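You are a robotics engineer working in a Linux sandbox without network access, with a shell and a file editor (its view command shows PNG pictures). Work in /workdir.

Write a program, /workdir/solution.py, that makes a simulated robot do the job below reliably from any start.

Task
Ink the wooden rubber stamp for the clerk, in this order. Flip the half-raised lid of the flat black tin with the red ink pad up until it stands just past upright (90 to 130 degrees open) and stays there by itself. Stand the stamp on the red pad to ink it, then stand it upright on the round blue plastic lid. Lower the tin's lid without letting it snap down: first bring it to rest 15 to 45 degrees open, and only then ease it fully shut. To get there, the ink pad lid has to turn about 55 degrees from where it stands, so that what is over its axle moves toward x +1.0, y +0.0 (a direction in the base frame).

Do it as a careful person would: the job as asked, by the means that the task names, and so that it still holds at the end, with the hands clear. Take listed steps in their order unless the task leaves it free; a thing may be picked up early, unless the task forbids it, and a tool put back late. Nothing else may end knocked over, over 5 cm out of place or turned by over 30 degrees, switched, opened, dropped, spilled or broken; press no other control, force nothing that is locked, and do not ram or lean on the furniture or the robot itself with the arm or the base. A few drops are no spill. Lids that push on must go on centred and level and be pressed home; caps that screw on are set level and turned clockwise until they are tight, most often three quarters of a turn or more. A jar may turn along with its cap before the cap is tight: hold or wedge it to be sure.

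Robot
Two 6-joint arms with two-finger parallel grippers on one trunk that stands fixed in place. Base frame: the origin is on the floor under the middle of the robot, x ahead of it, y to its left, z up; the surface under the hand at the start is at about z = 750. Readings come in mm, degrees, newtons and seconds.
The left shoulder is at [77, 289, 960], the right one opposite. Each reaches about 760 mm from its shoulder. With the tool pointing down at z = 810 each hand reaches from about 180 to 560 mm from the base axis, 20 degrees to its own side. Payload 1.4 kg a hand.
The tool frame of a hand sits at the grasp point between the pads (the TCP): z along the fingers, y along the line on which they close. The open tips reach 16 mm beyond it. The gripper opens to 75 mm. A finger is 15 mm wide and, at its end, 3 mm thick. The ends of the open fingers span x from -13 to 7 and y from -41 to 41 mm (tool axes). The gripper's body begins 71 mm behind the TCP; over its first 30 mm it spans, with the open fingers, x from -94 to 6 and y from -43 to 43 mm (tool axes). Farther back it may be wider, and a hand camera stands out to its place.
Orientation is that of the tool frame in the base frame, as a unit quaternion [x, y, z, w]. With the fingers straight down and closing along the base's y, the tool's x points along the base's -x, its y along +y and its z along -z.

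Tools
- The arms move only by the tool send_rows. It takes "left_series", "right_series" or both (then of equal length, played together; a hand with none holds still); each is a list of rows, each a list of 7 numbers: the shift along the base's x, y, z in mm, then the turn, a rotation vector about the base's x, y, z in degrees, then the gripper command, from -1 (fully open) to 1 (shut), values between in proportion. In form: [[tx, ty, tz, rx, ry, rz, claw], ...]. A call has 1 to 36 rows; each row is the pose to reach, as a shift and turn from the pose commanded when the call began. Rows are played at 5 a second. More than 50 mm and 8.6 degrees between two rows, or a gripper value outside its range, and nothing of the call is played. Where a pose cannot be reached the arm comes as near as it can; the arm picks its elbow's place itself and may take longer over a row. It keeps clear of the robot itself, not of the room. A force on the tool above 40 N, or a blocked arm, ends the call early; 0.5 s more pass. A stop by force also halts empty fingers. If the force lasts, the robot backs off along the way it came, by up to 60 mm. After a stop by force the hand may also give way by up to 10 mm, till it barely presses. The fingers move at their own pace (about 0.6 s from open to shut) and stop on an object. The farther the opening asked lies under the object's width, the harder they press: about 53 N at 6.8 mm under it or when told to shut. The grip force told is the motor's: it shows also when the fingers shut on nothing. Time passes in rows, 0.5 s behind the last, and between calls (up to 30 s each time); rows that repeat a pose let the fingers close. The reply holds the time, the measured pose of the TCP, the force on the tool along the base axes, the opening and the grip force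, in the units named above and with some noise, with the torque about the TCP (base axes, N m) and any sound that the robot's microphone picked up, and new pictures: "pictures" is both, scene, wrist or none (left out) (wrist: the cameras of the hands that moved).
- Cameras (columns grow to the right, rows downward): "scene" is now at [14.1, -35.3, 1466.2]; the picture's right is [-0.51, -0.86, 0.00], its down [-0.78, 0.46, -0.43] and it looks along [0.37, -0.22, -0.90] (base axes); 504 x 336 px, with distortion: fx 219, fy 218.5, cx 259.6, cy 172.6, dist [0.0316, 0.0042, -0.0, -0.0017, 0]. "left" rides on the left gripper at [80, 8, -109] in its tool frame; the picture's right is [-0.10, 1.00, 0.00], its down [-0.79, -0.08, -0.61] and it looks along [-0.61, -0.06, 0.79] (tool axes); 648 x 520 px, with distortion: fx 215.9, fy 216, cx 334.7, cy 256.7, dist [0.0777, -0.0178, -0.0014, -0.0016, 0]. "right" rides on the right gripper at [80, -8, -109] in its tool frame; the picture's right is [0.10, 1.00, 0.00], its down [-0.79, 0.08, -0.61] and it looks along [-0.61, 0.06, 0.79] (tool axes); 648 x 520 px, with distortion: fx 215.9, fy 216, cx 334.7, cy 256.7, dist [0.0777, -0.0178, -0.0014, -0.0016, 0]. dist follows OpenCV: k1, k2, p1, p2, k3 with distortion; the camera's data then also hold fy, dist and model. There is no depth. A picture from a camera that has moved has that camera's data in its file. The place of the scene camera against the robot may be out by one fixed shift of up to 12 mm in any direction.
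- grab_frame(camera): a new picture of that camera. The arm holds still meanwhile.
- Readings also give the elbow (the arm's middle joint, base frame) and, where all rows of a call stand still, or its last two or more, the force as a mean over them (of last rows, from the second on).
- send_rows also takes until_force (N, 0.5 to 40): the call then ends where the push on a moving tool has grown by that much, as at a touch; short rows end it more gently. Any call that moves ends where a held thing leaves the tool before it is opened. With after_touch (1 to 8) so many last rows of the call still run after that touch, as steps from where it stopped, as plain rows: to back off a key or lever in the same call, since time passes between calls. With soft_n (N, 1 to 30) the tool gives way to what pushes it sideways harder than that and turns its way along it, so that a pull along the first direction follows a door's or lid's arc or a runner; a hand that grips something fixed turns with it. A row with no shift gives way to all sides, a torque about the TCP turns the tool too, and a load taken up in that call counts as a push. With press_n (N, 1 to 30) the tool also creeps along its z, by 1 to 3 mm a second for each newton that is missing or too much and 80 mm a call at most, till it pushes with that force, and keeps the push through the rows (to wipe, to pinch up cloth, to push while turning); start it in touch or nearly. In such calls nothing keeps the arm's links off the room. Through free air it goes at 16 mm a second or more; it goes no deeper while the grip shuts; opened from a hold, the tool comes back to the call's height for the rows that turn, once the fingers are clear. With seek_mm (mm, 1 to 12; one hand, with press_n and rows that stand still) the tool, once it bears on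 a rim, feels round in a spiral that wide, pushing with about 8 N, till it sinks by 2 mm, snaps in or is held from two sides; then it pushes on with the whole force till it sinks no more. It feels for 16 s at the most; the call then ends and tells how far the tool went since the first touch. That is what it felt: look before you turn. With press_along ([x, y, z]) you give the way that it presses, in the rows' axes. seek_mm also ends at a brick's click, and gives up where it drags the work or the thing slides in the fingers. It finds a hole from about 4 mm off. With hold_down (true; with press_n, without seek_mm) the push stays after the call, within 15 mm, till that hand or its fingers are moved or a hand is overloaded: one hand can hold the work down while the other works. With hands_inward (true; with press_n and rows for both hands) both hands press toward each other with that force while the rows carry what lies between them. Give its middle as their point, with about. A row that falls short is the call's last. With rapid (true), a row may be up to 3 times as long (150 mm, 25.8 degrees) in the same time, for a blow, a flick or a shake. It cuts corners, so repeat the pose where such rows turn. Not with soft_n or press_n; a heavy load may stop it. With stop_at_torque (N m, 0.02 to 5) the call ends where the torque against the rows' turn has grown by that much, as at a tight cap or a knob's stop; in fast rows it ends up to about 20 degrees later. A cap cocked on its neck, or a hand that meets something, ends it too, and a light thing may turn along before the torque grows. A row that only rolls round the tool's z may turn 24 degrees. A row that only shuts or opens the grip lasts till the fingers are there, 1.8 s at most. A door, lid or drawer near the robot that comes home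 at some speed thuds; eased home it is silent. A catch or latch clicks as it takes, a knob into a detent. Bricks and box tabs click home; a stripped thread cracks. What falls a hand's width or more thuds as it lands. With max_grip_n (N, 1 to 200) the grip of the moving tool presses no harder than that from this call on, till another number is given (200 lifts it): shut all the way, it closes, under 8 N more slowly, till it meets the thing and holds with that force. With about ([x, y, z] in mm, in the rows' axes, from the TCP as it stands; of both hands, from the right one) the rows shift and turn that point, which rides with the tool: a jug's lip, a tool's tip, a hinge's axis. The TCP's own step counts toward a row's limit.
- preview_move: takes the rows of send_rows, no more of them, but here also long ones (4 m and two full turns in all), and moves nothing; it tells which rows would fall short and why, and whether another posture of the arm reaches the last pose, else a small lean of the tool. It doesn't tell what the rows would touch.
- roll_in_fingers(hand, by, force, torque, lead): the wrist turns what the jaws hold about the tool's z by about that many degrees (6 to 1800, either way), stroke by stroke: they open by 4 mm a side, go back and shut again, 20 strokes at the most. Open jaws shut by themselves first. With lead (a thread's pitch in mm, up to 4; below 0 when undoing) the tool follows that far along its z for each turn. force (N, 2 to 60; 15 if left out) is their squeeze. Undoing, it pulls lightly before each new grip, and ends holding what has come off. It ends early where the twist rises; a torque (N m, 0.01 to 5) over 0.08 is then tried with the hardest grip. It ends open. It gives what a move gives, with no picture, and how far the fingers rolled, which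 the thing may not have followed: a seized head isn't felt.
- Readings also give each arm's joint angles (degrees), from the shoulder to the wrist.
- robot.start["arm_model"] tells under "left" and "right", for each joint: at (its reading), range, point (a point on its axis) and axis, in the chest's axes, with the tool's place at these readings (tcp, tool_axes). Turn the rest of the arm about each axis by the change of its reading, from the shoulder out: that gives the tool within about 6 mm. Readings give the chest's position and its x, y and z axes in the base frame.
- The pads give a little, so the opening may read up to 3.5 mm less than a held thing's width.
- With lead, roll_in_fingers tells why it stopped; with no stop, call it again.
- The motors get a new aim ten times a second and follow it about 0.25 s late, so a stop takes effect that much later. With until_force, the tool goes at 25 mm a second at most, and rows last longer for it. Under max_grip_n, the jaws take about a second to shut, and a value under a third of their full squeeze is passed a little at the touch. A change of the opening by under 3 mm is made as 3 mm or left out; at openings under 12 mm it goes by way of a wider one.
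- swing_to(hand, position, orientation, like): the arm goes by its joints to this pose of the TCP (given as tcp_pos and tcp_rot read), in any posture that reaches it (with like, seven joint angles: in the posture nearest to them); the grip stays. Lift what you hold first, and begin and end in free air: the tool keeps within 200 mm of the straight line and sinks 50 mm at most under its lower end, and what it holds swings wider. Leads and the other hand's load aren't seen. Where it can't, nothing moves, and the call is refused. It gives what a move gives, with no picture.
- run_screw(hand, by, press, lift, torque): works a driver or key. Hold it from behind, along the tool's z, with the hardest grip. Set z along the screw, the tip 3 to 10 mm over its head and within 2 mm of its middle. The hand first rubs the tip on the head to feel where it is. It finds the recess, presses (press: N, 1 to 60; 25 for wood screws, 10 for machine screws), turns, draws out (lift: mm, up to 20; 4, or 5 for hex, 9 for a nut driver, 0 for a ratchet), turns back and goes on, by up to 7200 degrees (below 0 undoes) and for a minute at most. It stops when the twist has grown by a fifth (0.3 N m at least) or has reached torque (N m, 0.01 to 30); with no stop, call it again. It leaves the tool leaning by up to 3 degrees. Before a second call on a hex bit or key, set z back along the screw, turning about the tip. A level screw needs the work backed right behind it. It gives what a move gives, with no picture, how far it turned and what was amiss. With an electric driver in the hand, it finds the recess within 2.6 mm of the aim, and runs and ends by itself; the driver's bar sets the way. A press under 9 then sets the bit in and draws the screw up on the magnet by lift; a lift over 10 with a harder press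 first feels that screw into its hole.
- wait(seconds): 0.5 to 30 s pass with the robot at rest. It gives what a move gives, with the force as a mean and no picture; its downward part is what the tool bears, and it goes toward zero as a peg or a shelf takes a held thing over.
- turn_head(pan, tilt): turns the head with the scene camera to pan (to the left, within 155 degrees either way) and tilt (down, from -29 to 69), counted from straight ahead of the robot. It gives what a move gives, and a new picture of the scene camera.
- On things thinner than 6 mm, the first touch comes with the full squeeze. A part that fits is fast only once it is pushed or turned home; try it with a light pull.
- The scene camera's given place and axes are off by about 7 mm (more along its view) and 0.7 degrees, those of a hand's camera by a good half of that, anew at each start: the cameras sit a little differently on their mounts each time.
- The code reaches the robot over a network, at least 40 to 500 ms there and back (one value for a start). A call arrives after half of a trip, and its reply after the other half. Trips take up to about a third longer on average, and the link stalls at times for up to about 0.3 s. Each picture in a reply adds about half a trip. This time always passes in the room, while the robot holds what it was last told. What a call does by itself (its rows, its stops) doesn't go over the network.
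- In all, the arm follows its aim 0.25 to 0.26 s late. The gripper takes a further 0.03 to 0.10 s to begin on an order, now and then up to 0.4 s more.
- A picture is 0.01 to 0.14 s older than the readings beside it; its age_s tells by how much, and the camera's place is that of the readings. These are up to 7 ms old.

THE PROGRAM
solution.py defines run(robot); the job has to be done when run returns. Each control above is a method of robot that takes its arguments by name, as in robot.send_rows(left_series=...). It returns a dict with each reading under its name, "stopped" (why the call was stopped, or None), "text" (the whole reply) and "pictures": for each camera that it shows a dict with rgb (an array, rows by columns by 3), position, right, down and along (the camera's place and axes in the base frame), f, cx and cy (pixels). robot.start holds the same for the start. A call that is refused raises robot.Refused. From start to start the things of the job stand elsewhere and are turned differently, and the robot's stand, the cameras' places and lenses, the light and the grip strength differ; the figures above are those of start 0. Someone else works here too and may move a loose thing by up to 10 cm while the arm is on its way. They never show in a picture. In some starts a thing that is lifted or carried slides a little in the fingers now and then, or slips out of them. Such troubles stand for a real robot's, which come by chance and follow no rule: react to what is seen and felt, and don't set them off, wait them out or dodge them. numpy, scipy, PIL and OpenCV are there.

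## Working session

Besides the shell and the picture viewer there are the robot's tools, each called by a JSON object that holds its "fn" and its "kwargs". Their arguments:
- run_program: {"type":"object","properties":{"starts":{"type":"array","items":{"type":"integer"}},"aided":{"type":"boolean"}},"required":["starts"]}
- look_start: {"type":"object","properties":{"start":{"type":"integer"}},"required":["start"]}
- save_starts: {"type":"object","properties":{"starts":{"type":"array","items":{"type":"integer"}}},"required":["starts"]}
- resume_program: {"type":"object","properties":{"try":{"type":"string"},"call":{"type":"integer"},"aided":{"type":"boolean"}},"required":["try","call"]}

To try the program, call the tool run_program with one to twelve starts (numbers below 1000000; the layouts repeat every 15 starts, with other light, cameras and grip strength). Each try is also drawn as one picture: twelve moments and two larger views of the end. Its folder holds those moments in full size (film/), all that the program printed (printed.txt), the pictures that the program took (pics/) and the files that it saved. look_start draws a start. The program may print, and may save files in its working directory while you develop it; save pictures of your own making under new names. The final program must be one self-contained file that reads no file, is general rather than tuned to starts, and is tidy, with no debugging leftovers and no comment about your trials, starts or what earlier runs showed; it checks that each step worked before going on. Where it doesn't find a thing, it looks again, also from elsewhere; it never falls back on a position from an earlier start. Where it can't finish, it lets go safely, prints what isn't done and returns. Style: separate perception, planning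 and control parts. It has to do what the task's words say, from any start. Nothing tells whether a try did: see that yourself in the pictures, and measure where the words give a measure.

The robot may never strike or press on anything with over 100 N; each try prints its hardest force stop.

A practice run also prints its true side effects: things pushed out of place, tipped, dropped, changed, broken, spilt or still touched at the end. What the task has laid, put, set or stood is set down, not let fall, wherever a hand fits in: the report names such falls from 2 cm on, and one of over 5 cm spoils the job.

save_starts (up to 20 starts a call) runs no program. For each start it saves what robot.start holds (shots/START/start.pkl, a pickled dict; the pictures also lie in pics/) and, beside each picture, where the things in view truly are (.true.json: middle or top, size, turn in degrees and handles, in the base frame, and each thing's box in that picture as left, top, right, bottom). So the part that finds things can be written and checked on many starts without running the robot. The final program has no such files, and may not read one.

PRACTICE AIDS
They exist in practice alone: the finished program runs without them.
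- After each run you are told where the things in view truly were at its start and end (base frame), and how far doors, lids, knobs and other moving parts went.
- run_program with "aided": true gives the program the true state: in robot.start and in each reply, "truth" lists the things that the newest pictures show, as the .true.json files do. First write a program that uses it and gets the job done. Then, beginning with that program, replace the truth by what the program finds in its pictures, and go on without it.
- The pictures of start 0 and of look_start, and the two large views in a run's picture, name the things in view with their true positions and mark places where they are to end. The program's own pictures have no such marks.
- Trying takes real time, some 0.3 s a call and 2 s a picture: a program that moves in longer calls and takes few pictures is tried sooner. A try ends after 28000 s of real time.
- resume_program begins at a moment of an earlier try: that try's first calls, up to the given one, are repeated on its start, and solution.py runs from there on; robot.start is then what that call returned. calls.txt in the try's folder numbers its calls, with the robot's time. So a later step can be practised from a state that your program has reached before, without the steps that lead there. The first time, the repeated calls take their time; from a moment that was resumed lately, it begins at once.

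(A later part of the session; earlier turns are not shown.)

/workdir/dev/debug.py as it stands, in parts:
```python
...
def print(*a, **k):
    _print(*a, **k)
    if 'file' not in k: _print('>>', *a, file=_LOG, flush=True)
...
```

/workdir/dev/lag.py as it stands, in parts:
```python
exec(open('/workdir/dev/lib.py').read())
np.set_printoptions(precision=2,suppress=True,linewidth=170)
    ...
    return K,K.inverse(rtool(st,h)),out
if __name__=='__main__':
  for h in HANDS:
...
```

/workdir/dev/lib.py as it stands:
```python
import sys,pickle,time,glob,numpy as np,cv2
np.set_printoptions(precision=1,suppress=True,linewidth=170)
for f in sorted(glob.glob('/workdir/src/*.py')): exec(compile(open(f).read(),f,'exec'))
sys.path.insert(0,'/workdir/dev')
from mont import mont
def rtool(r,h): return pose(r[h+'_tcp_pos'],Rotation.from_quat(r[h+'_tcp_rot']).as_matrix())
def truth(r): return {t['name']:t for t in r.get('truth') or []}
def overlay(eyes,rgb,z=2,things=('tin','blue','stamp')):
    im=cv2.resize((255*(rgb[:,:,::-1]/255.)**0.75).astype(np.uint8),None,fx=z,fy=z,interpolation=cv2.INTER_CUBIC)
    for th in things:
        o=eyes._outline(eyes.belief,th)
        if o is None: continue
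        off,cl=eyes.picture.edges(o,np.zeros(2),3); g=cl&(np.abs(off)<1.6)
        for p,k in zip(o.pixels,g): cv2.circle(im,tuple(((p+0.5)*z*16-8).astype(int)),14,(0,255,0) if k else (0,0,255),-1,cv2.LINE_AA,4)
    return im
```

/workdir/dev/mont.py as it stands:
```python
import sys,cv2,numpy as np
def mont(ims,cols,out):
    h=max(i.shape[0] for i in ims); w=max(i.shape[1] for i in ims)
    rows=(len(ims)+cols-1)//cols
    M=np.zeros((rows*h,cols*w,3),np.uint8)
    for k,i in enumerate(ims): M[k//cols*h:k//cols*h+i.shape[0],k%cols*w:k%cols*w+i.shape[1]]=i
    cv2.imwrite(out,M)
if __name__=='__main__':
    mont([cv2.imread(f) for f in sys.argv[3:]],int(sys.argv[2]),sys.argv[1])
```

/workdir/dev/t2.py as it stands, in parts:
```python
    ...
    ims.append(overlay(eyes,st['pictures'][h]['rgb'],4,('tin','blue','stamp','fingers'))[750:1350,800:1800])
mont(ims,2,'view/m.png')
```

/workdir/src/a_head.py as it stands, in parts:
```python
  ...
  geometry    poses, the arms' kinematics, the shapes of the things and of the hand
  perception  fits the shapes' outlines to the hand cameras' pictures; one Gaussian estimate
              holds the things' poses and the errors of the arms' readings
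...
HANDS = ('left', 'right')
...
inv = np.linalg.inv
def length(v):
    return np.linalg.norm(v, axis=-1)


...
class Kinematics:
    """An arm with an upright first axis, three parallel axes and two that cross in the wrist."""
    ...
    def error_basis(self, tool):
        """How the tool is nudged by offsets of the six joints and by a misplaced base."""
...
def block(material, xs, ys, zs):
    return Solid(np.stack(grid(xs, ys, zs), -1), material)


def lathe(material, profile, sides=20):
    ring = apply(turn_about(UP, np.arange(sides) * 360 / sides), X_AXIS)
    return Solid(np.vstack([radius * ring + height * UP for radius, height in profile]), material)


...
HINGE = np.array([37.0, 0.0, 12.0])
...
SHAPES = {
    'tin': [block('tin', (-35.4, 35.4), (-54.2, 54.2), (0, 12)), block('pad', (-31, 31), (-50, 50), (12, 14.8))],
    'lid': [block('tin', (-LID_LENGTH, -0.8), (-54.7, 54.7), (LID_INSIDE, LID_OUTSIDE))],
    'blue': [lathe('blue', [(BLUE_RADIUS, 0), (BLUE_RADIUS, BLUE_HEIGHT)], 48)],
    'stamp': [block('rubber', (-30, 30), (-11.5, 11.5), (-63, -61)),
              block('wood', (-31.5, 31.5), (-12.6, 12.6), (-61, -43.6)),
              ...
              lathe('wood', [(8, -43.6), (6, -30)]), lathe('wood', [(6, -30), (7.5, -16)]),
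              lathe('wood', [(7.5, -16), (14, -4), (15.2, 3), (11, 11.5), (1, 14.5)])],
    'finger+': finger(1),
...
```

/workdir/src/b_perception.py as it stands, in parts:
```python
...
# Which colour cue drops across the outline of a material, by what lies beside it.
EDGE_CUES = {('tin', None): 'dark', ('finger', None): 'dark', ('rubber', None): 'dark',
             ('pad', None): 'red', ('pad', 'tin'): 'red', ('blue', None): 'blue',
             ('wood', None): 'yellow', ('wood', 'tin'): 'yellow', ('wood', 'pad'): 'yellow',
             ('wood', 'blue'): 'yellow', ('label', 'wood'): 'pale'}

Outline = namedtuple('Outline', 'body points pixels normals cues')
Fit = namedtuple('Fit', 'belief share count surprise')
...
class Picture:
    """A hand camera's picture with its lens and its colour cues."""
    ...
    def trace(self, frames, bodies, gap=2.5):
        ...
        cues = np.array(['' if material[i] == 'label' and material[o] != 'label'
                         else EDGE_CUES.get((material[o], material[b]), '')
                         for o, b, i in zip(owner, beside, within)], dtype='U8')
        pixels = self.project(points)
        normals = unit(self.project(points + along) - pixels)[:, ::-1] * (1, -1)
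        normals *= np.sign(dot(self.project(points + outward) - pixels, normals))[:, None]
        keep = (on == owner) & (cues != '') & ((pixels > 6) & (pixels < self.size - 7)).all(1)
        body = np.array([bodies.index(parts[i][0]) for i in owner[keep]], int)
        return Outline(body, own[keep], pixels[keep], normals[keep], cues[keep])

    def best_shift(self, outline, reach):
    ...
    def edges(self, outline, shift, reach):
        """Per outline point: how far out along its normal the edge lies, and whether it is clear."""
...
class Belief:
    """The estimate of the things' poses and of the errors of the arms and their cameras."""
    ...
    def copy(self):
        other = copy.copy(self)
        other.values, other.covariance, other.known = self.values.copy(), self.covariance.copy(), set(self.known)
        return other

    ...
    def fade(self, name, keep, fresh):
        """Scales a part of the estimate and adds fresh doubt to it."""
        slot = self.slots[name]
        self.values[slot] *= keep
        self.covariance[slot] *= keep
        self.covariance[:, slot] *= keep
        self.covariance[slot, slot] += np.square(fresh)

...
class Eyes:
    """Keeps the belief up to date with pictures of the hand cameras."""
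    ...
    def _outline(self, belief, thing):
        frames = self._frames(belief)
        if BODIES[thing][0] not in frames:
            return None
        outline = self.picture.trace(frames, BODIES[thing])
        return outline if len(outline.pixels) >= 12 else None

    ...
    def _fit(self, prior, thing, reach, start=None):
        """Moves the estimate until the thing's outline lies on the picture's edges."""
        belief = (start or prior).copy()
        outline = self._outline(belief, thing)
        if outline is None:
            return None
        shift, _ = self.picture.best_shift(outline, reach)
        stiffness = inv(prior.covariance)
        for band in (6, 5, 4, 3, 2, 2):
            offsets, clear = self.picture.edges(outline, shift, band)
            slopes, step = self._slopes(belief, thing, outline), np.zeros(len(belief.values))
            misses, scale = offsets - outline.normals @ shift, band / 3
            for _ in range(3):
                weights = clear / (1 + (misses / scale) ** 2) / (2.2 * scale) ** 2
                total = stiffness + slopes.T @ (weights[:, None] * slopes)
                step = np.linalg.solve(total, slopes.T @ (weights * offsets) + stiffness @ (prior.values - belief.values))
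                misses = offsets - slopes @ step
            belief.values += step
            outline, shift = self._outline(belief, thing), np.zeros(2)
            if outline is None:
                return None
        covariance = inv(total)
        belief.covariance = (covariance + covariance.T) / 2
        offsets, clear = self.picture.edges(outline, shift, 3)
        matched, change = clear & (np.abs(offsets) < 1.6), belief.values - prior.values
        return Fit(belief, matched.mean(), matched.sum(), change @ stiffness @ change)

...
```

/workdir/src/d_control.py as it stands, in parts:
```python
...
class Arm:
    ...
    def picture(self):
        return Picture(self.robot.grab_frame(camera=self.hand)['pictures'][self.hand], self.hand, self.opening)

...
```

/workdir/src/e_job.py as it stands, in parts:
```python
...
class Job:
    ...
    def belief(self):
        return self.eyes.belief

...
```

```bash
cd /workdir && cat > dev/ov.py <<'EOF'
exec(open('/workdir/dev/lib.py').read())
def load(run):
    st,calls,sees=pickle.load(open(f'runs/{run}/log.pkl','rb'))
    eyes=Eyes(st,{h:Kinematics(st,h) for h in HANDS},{h:rtool(st,h) for h in HANDS},750)
    return st,calls,sees,eyes
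def restore(st,calls,eyes,see):
    n,h,o,d=see; b=Belief(750); b.__dict__.update(d); eyes.belief=b.copy()
    data=(calls[n-1][2] if n else st)['pictures'][h]
    eyes.picture=Picture(data,h,o); eyes.read=eyes.picture.read_camera@inv(eyes.mounts[h]); eyes.basis=eyes.kinematics[h].error_basis(eyes.read)
    return data
if __name__=='__main__':
    ims=[]; z=int(sys.argv[1]); thing=sys.argv[2]; W=int(sys.argv[3])
    for a in sys.argv[4:]:
        run,ns=a.split(':'); st,calls,sees,eyes=load(run)
        for n in map(int,ns.split(',')):
            see=[s for s in sees if s[0]==n][-1]; data=restore(st,calls,eyes,see)
            im=overlay(eyes,data['rgb'],z)
            if thing!='all':
                o=eyes._outline(eyes.belief,thing); c=((o.pixels.min(0)+o.pixels.max(0))/2*z).astype(int) if o else np.array([324*z,260*z])
                x=np.clip(c[0]-W//2,0,im.shape[1]-W); y=np.clip(c[1]-W//2,0,im.shape[0]-W); im=im[y:y+W,x:x+W]
            im=im.copy(); cv2.putText(im,f'{run}:{n}',(4,16),0,0.5,(0,255,255),1); ims.append(im)
    mont(ims,min(len(ims),max(1,1950//ims[0].shape[1])),'view/m.png')
EOF
grep -h "SEE" runs/008_start14/trace.txt | cut -c1-120; python dev/ov.py 4 stamp 560 008_start5:28,31,38,41,60,68
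```

```text
[0] SEE left 0.9s ['blue', 'tin'] ['0.95/169/1', '0.98/119/1', '0.99/88/1', '-'] tab 748.5 tin [514.8 138.   -5.2  55.4]
[0] SEE right 0.6s ['blue'] ['0.50/82/1X', '0.39/7/0X', '0.97/70/2', '-'] tab 750.9 tin [520.8 143.2  -2.7  55.2] +-0.9 
[3] SEE right 0.5s ['blue', 'tin'] ['0.97/175/13', '0.99/120/1', '0.98/164/2', '-'] tab 750.3 tin [522.8 147.1  -0.9  54
[6] SEE left 0.7s ['blue', 'stamp', 'tin'] ['1.00/277/4', '0.97/166/8', '0.87/72/0'] tab 750.4 tin [522.4 147.4  -0.6  5
[8] SEE left 0.2s ['blue', 'stamp', 'tin'] ['0.98/250/10', '0.98/126/2', '0.85/47/1'] tab 750.7 tin [522.1 148.7  -0.5  
[11] SEE left 0.2s ['blue', 'stamp', 'tin'] ['0.97/307/7', '0.96/115/5', '0.77/56/1'] tab 750.6 tin [523.1 148.6  -0.4  
[14] SEE left 0.3s ['blue', 'stamp', 'tin'] ['0.95/312/5', '0.96/89/1', '0.80/66/0'] tab 750.6 tin [523.  148.7  -0.2  5
[18] SEE left 0.3s ['stamp', 'tin'] ['0.96/453/4', '0.64/14/1X', '0.90/83/2'] tab 750.3 tin [523.2 148.1   0.1 105.2] +-
[22] SEE right 0.3s ['stamp', 'tin'] ['0.77/103/6', '-', '0.81/187/18'] tab 748.1 tin [521.2 148.7   0.2 107.2] +-0.4 bl
[25] SEE right 0.2s ['stamp', 'tin'] ['0.98/57/4', '-', '0.71/255/15'] tab 748.8 tin [521.1 150.5   0.7 106.5] +-0.4 blu
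[35] SEE right 0.2s ['stamp', 'tin'] ['0.78/40/2', '-', '0.69/216/0'] tab 748.8 tin [521.3 150.4   0.7 107. ] +-0.5 blue
[37] SEE right 0.3s ['stamp', 'tin'] ['0.94/389/4', '-', '0.86/230/3'] tab 748.4 tin [521.3 150.2   0.5 105.7] +-0.8 blu
[50] SEE right 0.2s ['stamp', 'tin'] ['0.94/307/3', '-', '0.95/206/1'] tab 748.4 tin [521.4 149.8   0.5 106.9] +-0.8 blu
[54] SEE left 0.3s ['blue', 'stamp', 'tin'] ['0.97/343/1', '0.97/170/1', '0.97/127/1'] tab 748.5 tin [521.5 149.9   0.2 
[56] SEE left 0.3s ['blue', 'stamp', 'tin'] ['0.99/372/0', '0.96/137/1', '0.95/167/1'] tab 748.5 tin [521.7 149.9   0.2 
[61] SEE left 0.3s ['blue', 'stamp', 'tin'] ['0.97/317/1', '0.99/148/0', '0.85/130/0'] tab 748.5 tin [521.8 150.    0.2 
[63] SEE left 0.3s ['blue', 'stamp', 'tin'] ['0.72/101/2', '0.97/148/1', '0.85/127/1'] tab 748.4 tin [521.8 150.    0.2 
[72] SEE left 0.2s ['blue', 'stamp', 'tin'] ['0.83/140/4', '1.00/145/3', '0.97/115/1'] tab 748.4 tin [521.7 150.4   0.1 
[75] SEE left 0.2s ['tin'] ['0.79/415/3', '-', '-'] tab 748.4 tin [521.6 150.5   0.2 107.3] +-0.3 blue [451.6 -50.6] sta
[78] SEE left 0.2s ['tin'] ['0.66/498/5', '-', '-'] tab 748.2 tin [521.5 150.5   0.2 107.4] +-0.3 blue [451.6 -50.6] sta
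[83] SEE left 0.3s ['blue', 'tin'] ['0.99/362/0', '0.96/70/2', '-'] tab 748.2 tin [521.  150.4   0.5  32.4] +-0.2 blue [
[86] SEE left 0.2s ['blue', 'stamp', 'tin'] ['1.00/271/1', '0.97/114/1', '0.99/68/4'] tab 748.2 tin [521.5 150.1   0.4  
[90] SEE left 0.3s ['blue', 'stamp', 'tin'] ['1.00/317/0', '0.98/109/0', '1.00/28/1'] tab 748.2 tin [521.6 150.    0.4  
[99] SEE left 0.2s ['blue', 'stamp', 'tin'] ['1.00/163/0', '0.98/135/0', '0.99/71/1'] tab 748.2 tin [521.9 150.1   0.4  
```

View /workdir/view/m.png

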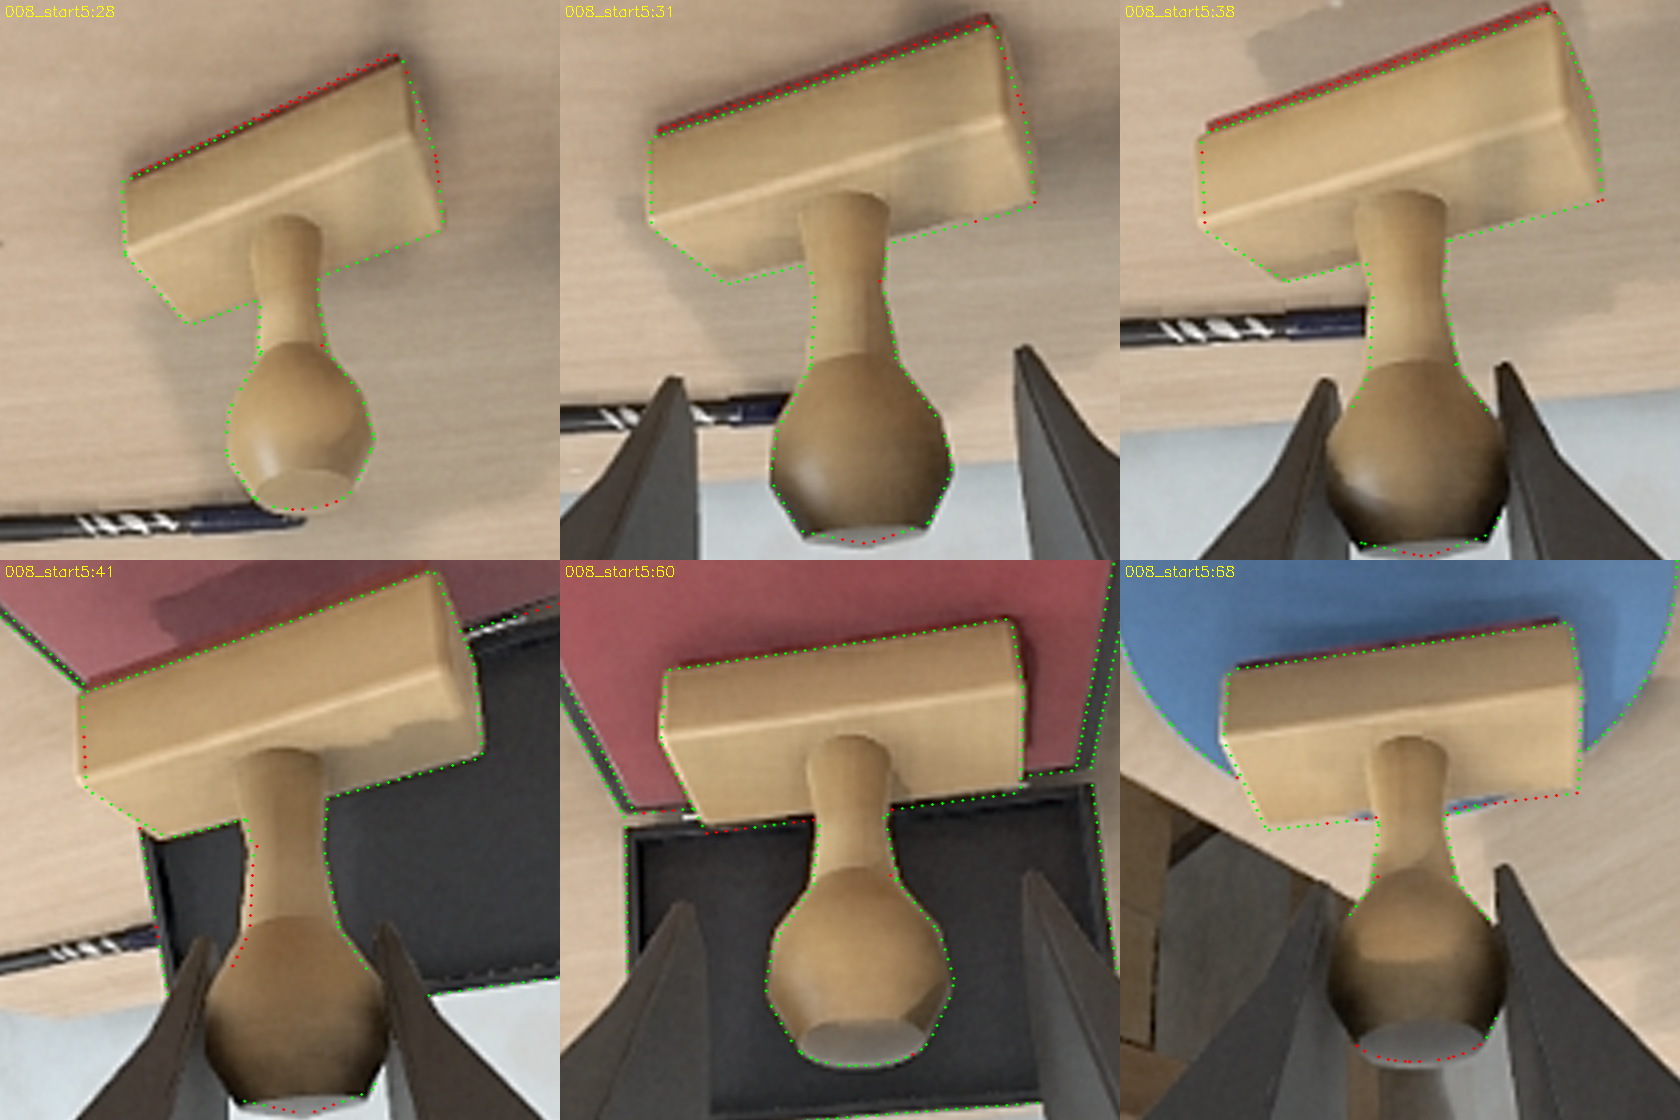

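```bash
cd /workdir && python - <<'EOF'
p='src/a_head.py'; s=open(p).read()
s=s.replace("(15.2, 3), (11, 11.5), (1, 14.5)]","(15.2, 3.5), (10.0, 13.0)]")
open(p,'w').write(s)
p='src/b_perception.py'; s=open(p).read()
s=s.replace(" ('rubber', None): 'dark',","")
s=s.replace("('wood', 'blue'): 'yellow',","('wood', 'blue'): 'yellow', ('wood', 'rubber'): 'yellow',")
open(p,'w').write(s)
EOF
python dev/ov.py 1 all 0 008_start14:22,25,63,75,78 008_start5:90,93,12,81
```

```text
(no output)
```

View /workdir/view/m.png

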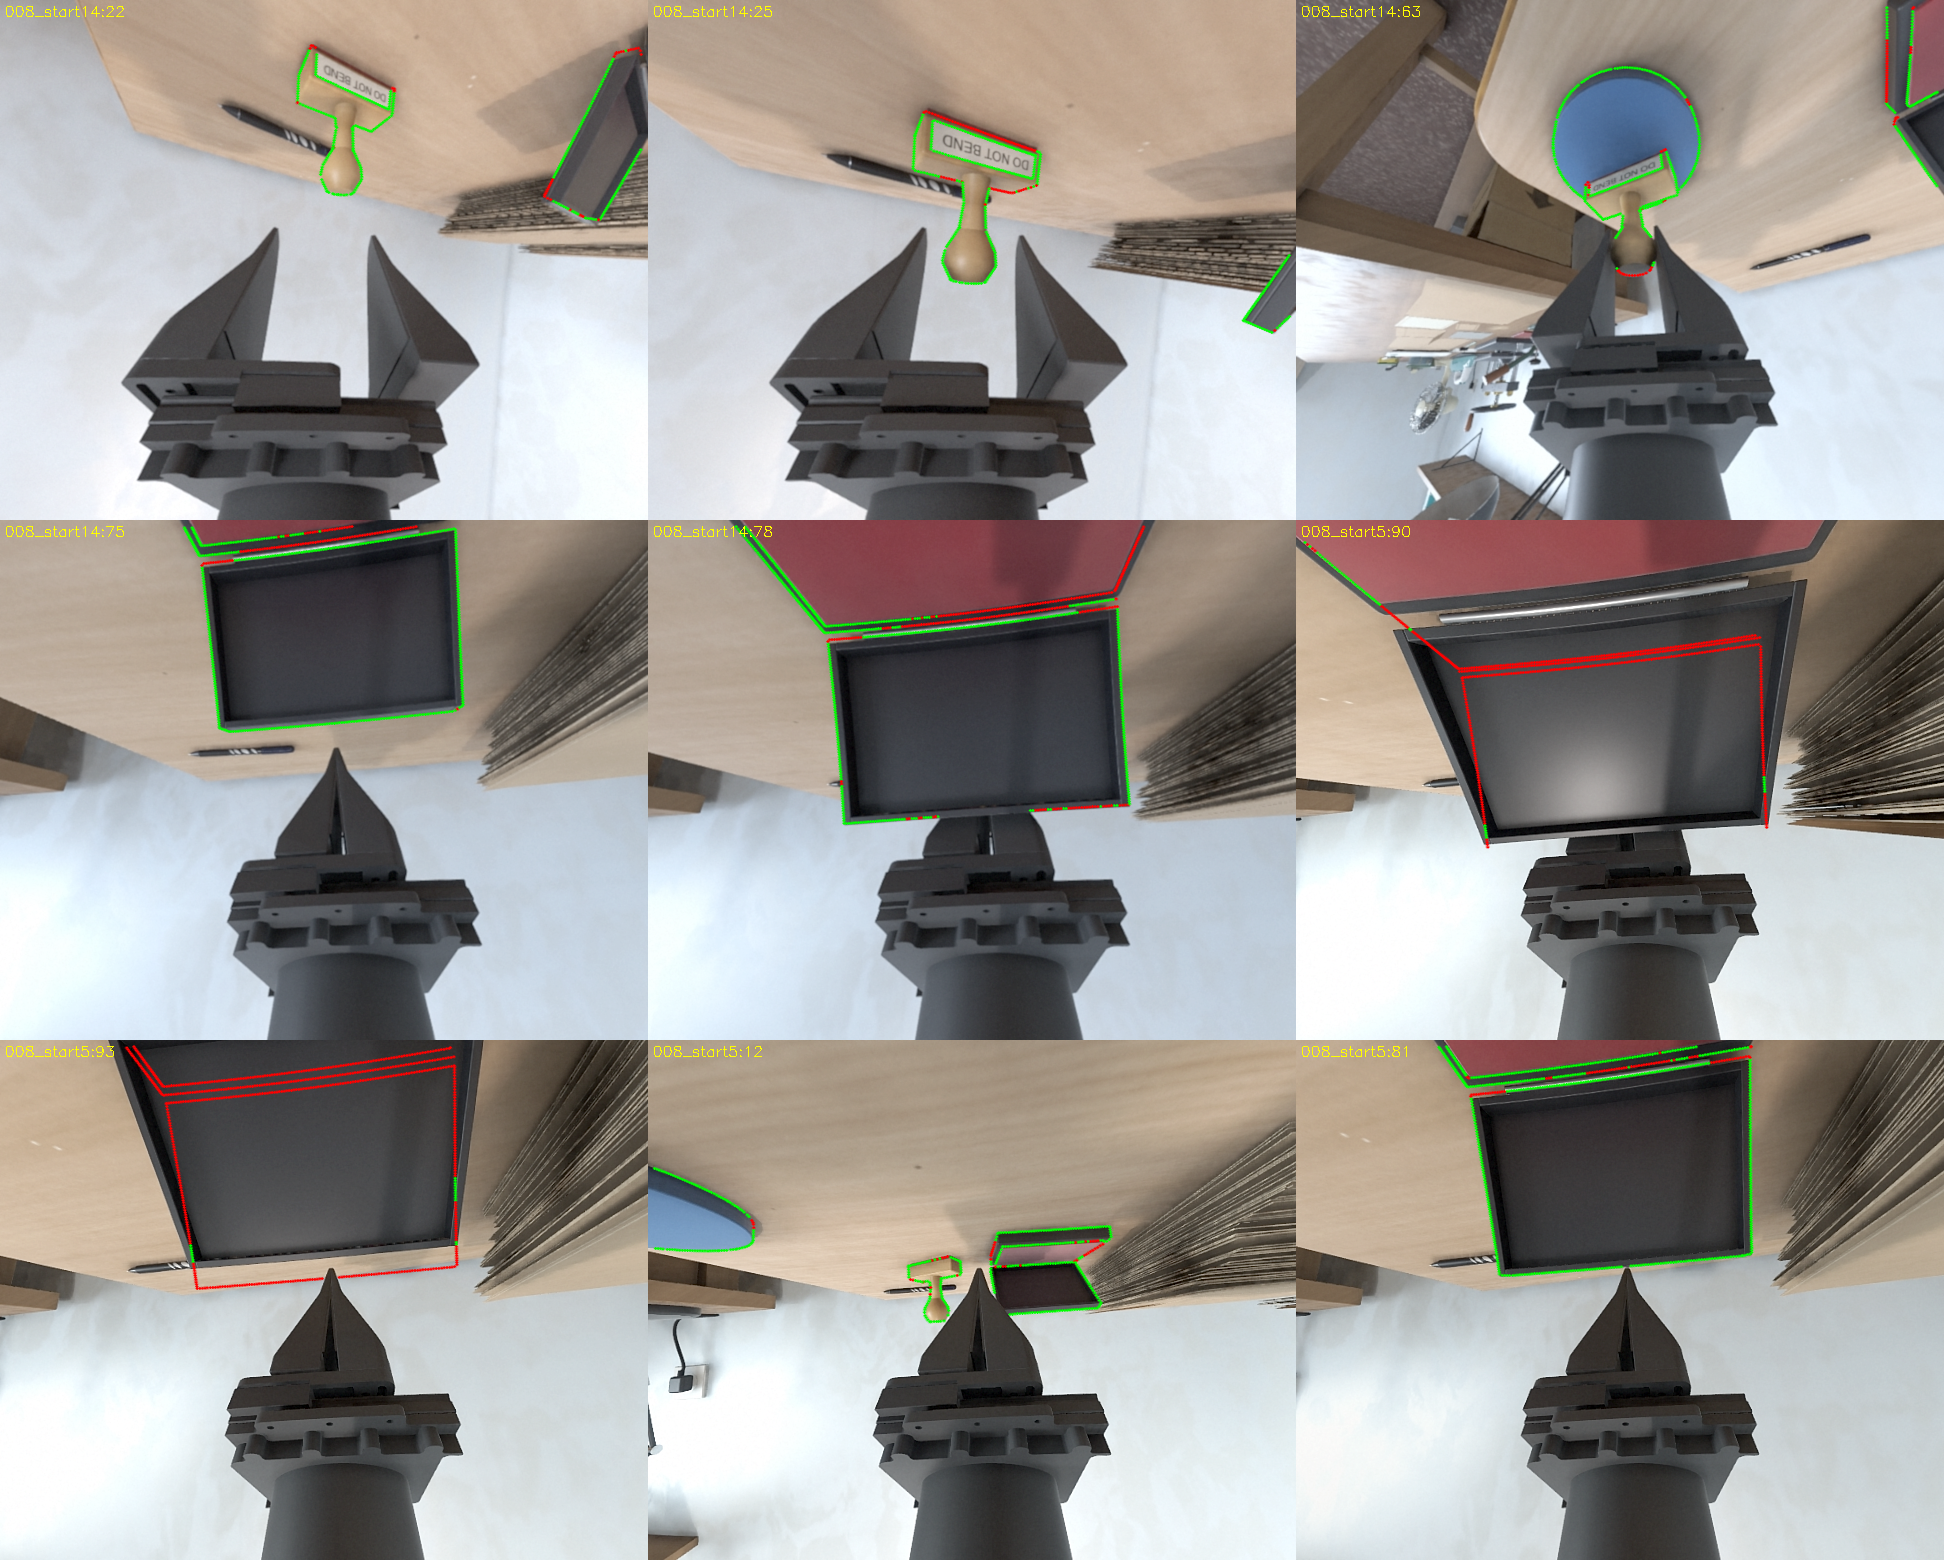

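```bash
cd /workdir && python - <<'EOF'
p='src/a_head.py'; s=open(p).read()
s=s.replace('''block('pad', (-31, 31), (-50, 50), (12, 14.8))],''','''block('pad', (-31, 31), (-50, 50), (12, 14.8)),
            block('pin', (35.4, 38.5), (-42, 42), (10.5, 13.5))],''')
open(p,'w').write(s)
p='src/b_perception.py'; s=open(p).read()
s=s.replace("Outline = namedtuple('Outline', 'body points pixels normals cues')","Outline = namedtuple('Outline', 'body points pixels normals cues slack')")
s=s.replace('''        return Outline(body, own[keep], pixels[keep], normals[keep], cues[keep])
''','''        # Close up, the shapes' own inexactness spans more pixels.
        slack = np.maximum(1.0, 0.5 * self.focal[0] / length(points[keep]))
        return Outline(body, own[keep], pixels[keep], normals[keep], cues[keep], slack)
''')
s=s.replace("misses, scale = offsets - outline.normals @ shift, band / 3","misses, scale = offsets - outline.normals @ shift, band / 3 * outline.slack")
s=s.replace("clear & (np.abs(offsets) < 1.6), belief","clear & (np.abs(offsets) < 1.6 * outline.slack), belief")
open(p,'w').write(s)
p='dev/lib.py'; s=open(p).read()
s=s.replace("np.abs(off)<1.6)","np.abs(off)<1.6*o.slack)")
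open(p,'w').write(s)
EOF
cat > dev/shape2.py <<'EOF'
__name__='x'
exec(open('/workdir/dev/ov.py').read())
import copy as _c
thing=sys.argv[1]
P0={'stamp':dict(bx=31.5,by=12.6,b0=-61,b1=-43.6,lx=28,l0=-58.5,l1=-46.5,n0=8,n1=6,nz=-30,n2=7.5,kz=-16,k1=14,k1z=-4,k2=15.2,k2z=3.5,k3=10,k3z=13),
    'tin':dict(tx=35.4,ty=54.2,tz=12,px=31,py=50,pz=14.8,ll=72.7,l0=-0.8,ly=54.7,li=0.4,lo=8.6,hx=37,hz=12)}[thing]
def setp(p):
    globals().update({'_'+k:v for k,v in p.items()})
    if thing=='stamp':
        SHAPES['stamp']=[block('rubber',(-30,30),(-11.5,11.5),(-63,_b0)),block('wood',(-_bx,_bx),(-_by,_by),(_b0,_b1)),block('label',(-_lx,_lx),(-_by-.3,-_by+.1),(_l0,_l1)),
          lathe('wood',[(_n0,_b1),(_n1,_nz)]),lathe('wood',[(_n1,_nz),(_n2,_kz)]),lathe('wood',[(_n2,_kz),(_k1,_k1z),(_k2,_k2z),(_k3,_k3z)])]
    else:
        SHAPES['tin']=[block('tin',(-_tx,_tx),(-_ty,_ty),(0,_tz)),block('pad',(-_px,_px),(-_py,_py),(_tz,_pz)),block('pin',(35.4,38.5),(-42,42),(10.5,13.5))]
        SHAPES['lid']=[block('tin',(-_ll,_l0),(-_ly,_ly),(_li,_lo))]; HINGE[:]=_hx,0,_hz
cases=[]
for run in ('005_start0','008_start4','008_start5','008_start14'):
    st,calls,sees,eyes=load(run)
    for see in sees:
        if run=='008_start5' and see[0]>85: continue
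        restore(st,calls,eyes,see); o=eyes._outline(eyes.belief,thing)
        if o and len(o.pixels)>(100 if thing=='stamp' else 200): cases.append(_c.copy(eyes))
cases=cases[::max(1,len(cases)//28)]; print(len(cases))
def refit():
    for e in cases:
        pr=e.belief.copy(); pr.fade(thing,1.0,0.5); f=e._fit(pr,thing,2)
        if f: e.belief=f.belief
def score():
    t=0;n=0
    for e in cases:
        o=e._outline(e.belief,thing); off,cl=e.picture.edges(o,np.zeros(2),3)
        t+=(cl/(1+(off/o.slack)**2)).sum(); n+=len(off)
    return t/n
p=dict(P0); setp(p)
for it,step in enumerate((0.6,0.4,0.3,0.2)):
    refit(); best=score(); print(it,round(best,4),flush=True)
    for k in p:
        for d in (step,-step):
            moved=False
            while True:
                q=dict(p); q[k]+=d; setp(q); s=score()
                if s>best+2e-4: best,p,moved=s,q,True
                else: break
            if moved: break
    setp(p); print({k:round(v,1) for k,v in p.items()},round(best,4),flush=True)
EOF
(python dev/shape2.py stamp > /tmp/s1.txt &  python dev/shape2.py tin > /tmp/s2.txt; wait); cat /tmp/s1.txt /tmp/s2.txt
```

```text
48
0 0.7393
{'bx': 31.5, 'by': 12.6, 'b0': -60.4, 'b1': -43.6, 'lx': 28, 'l0': -59.1, 'l1': -46.5, 'n0': 8.6, 'n1': 6, 'nz': -30.6, 'n2': 8.1, 'kz': -15.4, 'k1': 14.6, 'k1z': -4, 'k2': 15.2, 'k2z': 3.5, 'k3': 10, 'k3z': 13} 0.7562
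1 0.7863
{'bx': 31.5, 'by': 12.6, 'b0': -60.4, 'b1': -43.6, 'lx': 28, 'l0': -59.1, 'l1': -46.5, 'n0': 8.6, 'n1': 6, 'nz': -30.6, 'n2': 8.1, 'kz': -15.4, 'k1': 14.2, 'k1z': -4.8, 'k2': 15.2, 'k2z': 3.5, 'k3': 10, 'k3z': 13} 0.7876
2 0.7913
{'bx': 31.5, 'by': 12.6, 'b0': -60.4, 'b1': -43.9, 'lx': 28, 'l0': -59.1, 'l1': -46.5, 'n0': 8.3, 'n1': 6, 'nz': -30.6, 'n2': 8.1, 'kz': -15.4, 'k1': 13.9, 'k1z': -4.8, 'k2': 15.2, 'k2z': 3.5, 'k3': 10, 'k3z': 13} 0.7926
3 0.7982
{'bx': 31.7, 'by': 12.6, 'b0': -60.2, 'b1': -43.9, 'lx': 28, 'l0': -59.1, 'l1': -46.5, 'n0': 8.5, 'n1': 6, 'nz': -30.6, 'n2': 8.1, 'kz': -15.4, 'k1': 14.1, 'k1z': -4.8, 'k2': 15.2, 'k2z': 3.7, 'k3': 10, 'k3z': 13} 0.806
31
0 0.8196
{'tx': 35.4, 'ty': 54.2, 'tz': 12, 'px': 31, 'py': 50, 'pz': 14.8, 'll': 72.7, 'l0': -0.8, 'ly': 54.7, 'li': 0.4, 'lo': 8.6, 'hx': 37, 'hz': 12} 0.8196
1 0.825
{'tx': 35.4, 'ty': 54.2, 'tz': 12, 'px': 31, 'py': 50, 'pz': 14.8, 'll': 73.1, 'l0': -0.8, 'ly': 54.7, 'li': 0.4, 'lo': 8.6, 'hx': 37, 'hz': 12} 0.8261
2 0.8347
{'tx': 35.4, 'ty': 54.2, 'tz': 12, 'px': 31, 'py': 49.7, 'pz': 14.8, 'll': 73.1, 'l0': -0.8, 'ly': 54.7, 'li': 0.4, 'lo': 8.6, 'hx': 37, 'hz': 12} 0.8364
3 0.8395
{'tx': 35.4, 'ty': 54.2, 'tz': 12, 'px': 31, 'py': 49.7, 'pz': 14.8, 'll': 73.1, 'l0': -0.6, 'ly': 54.7, 'li': 0.4, 'lo': 8.6, 'hx': 37, 'hz': 12} 0.84
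```

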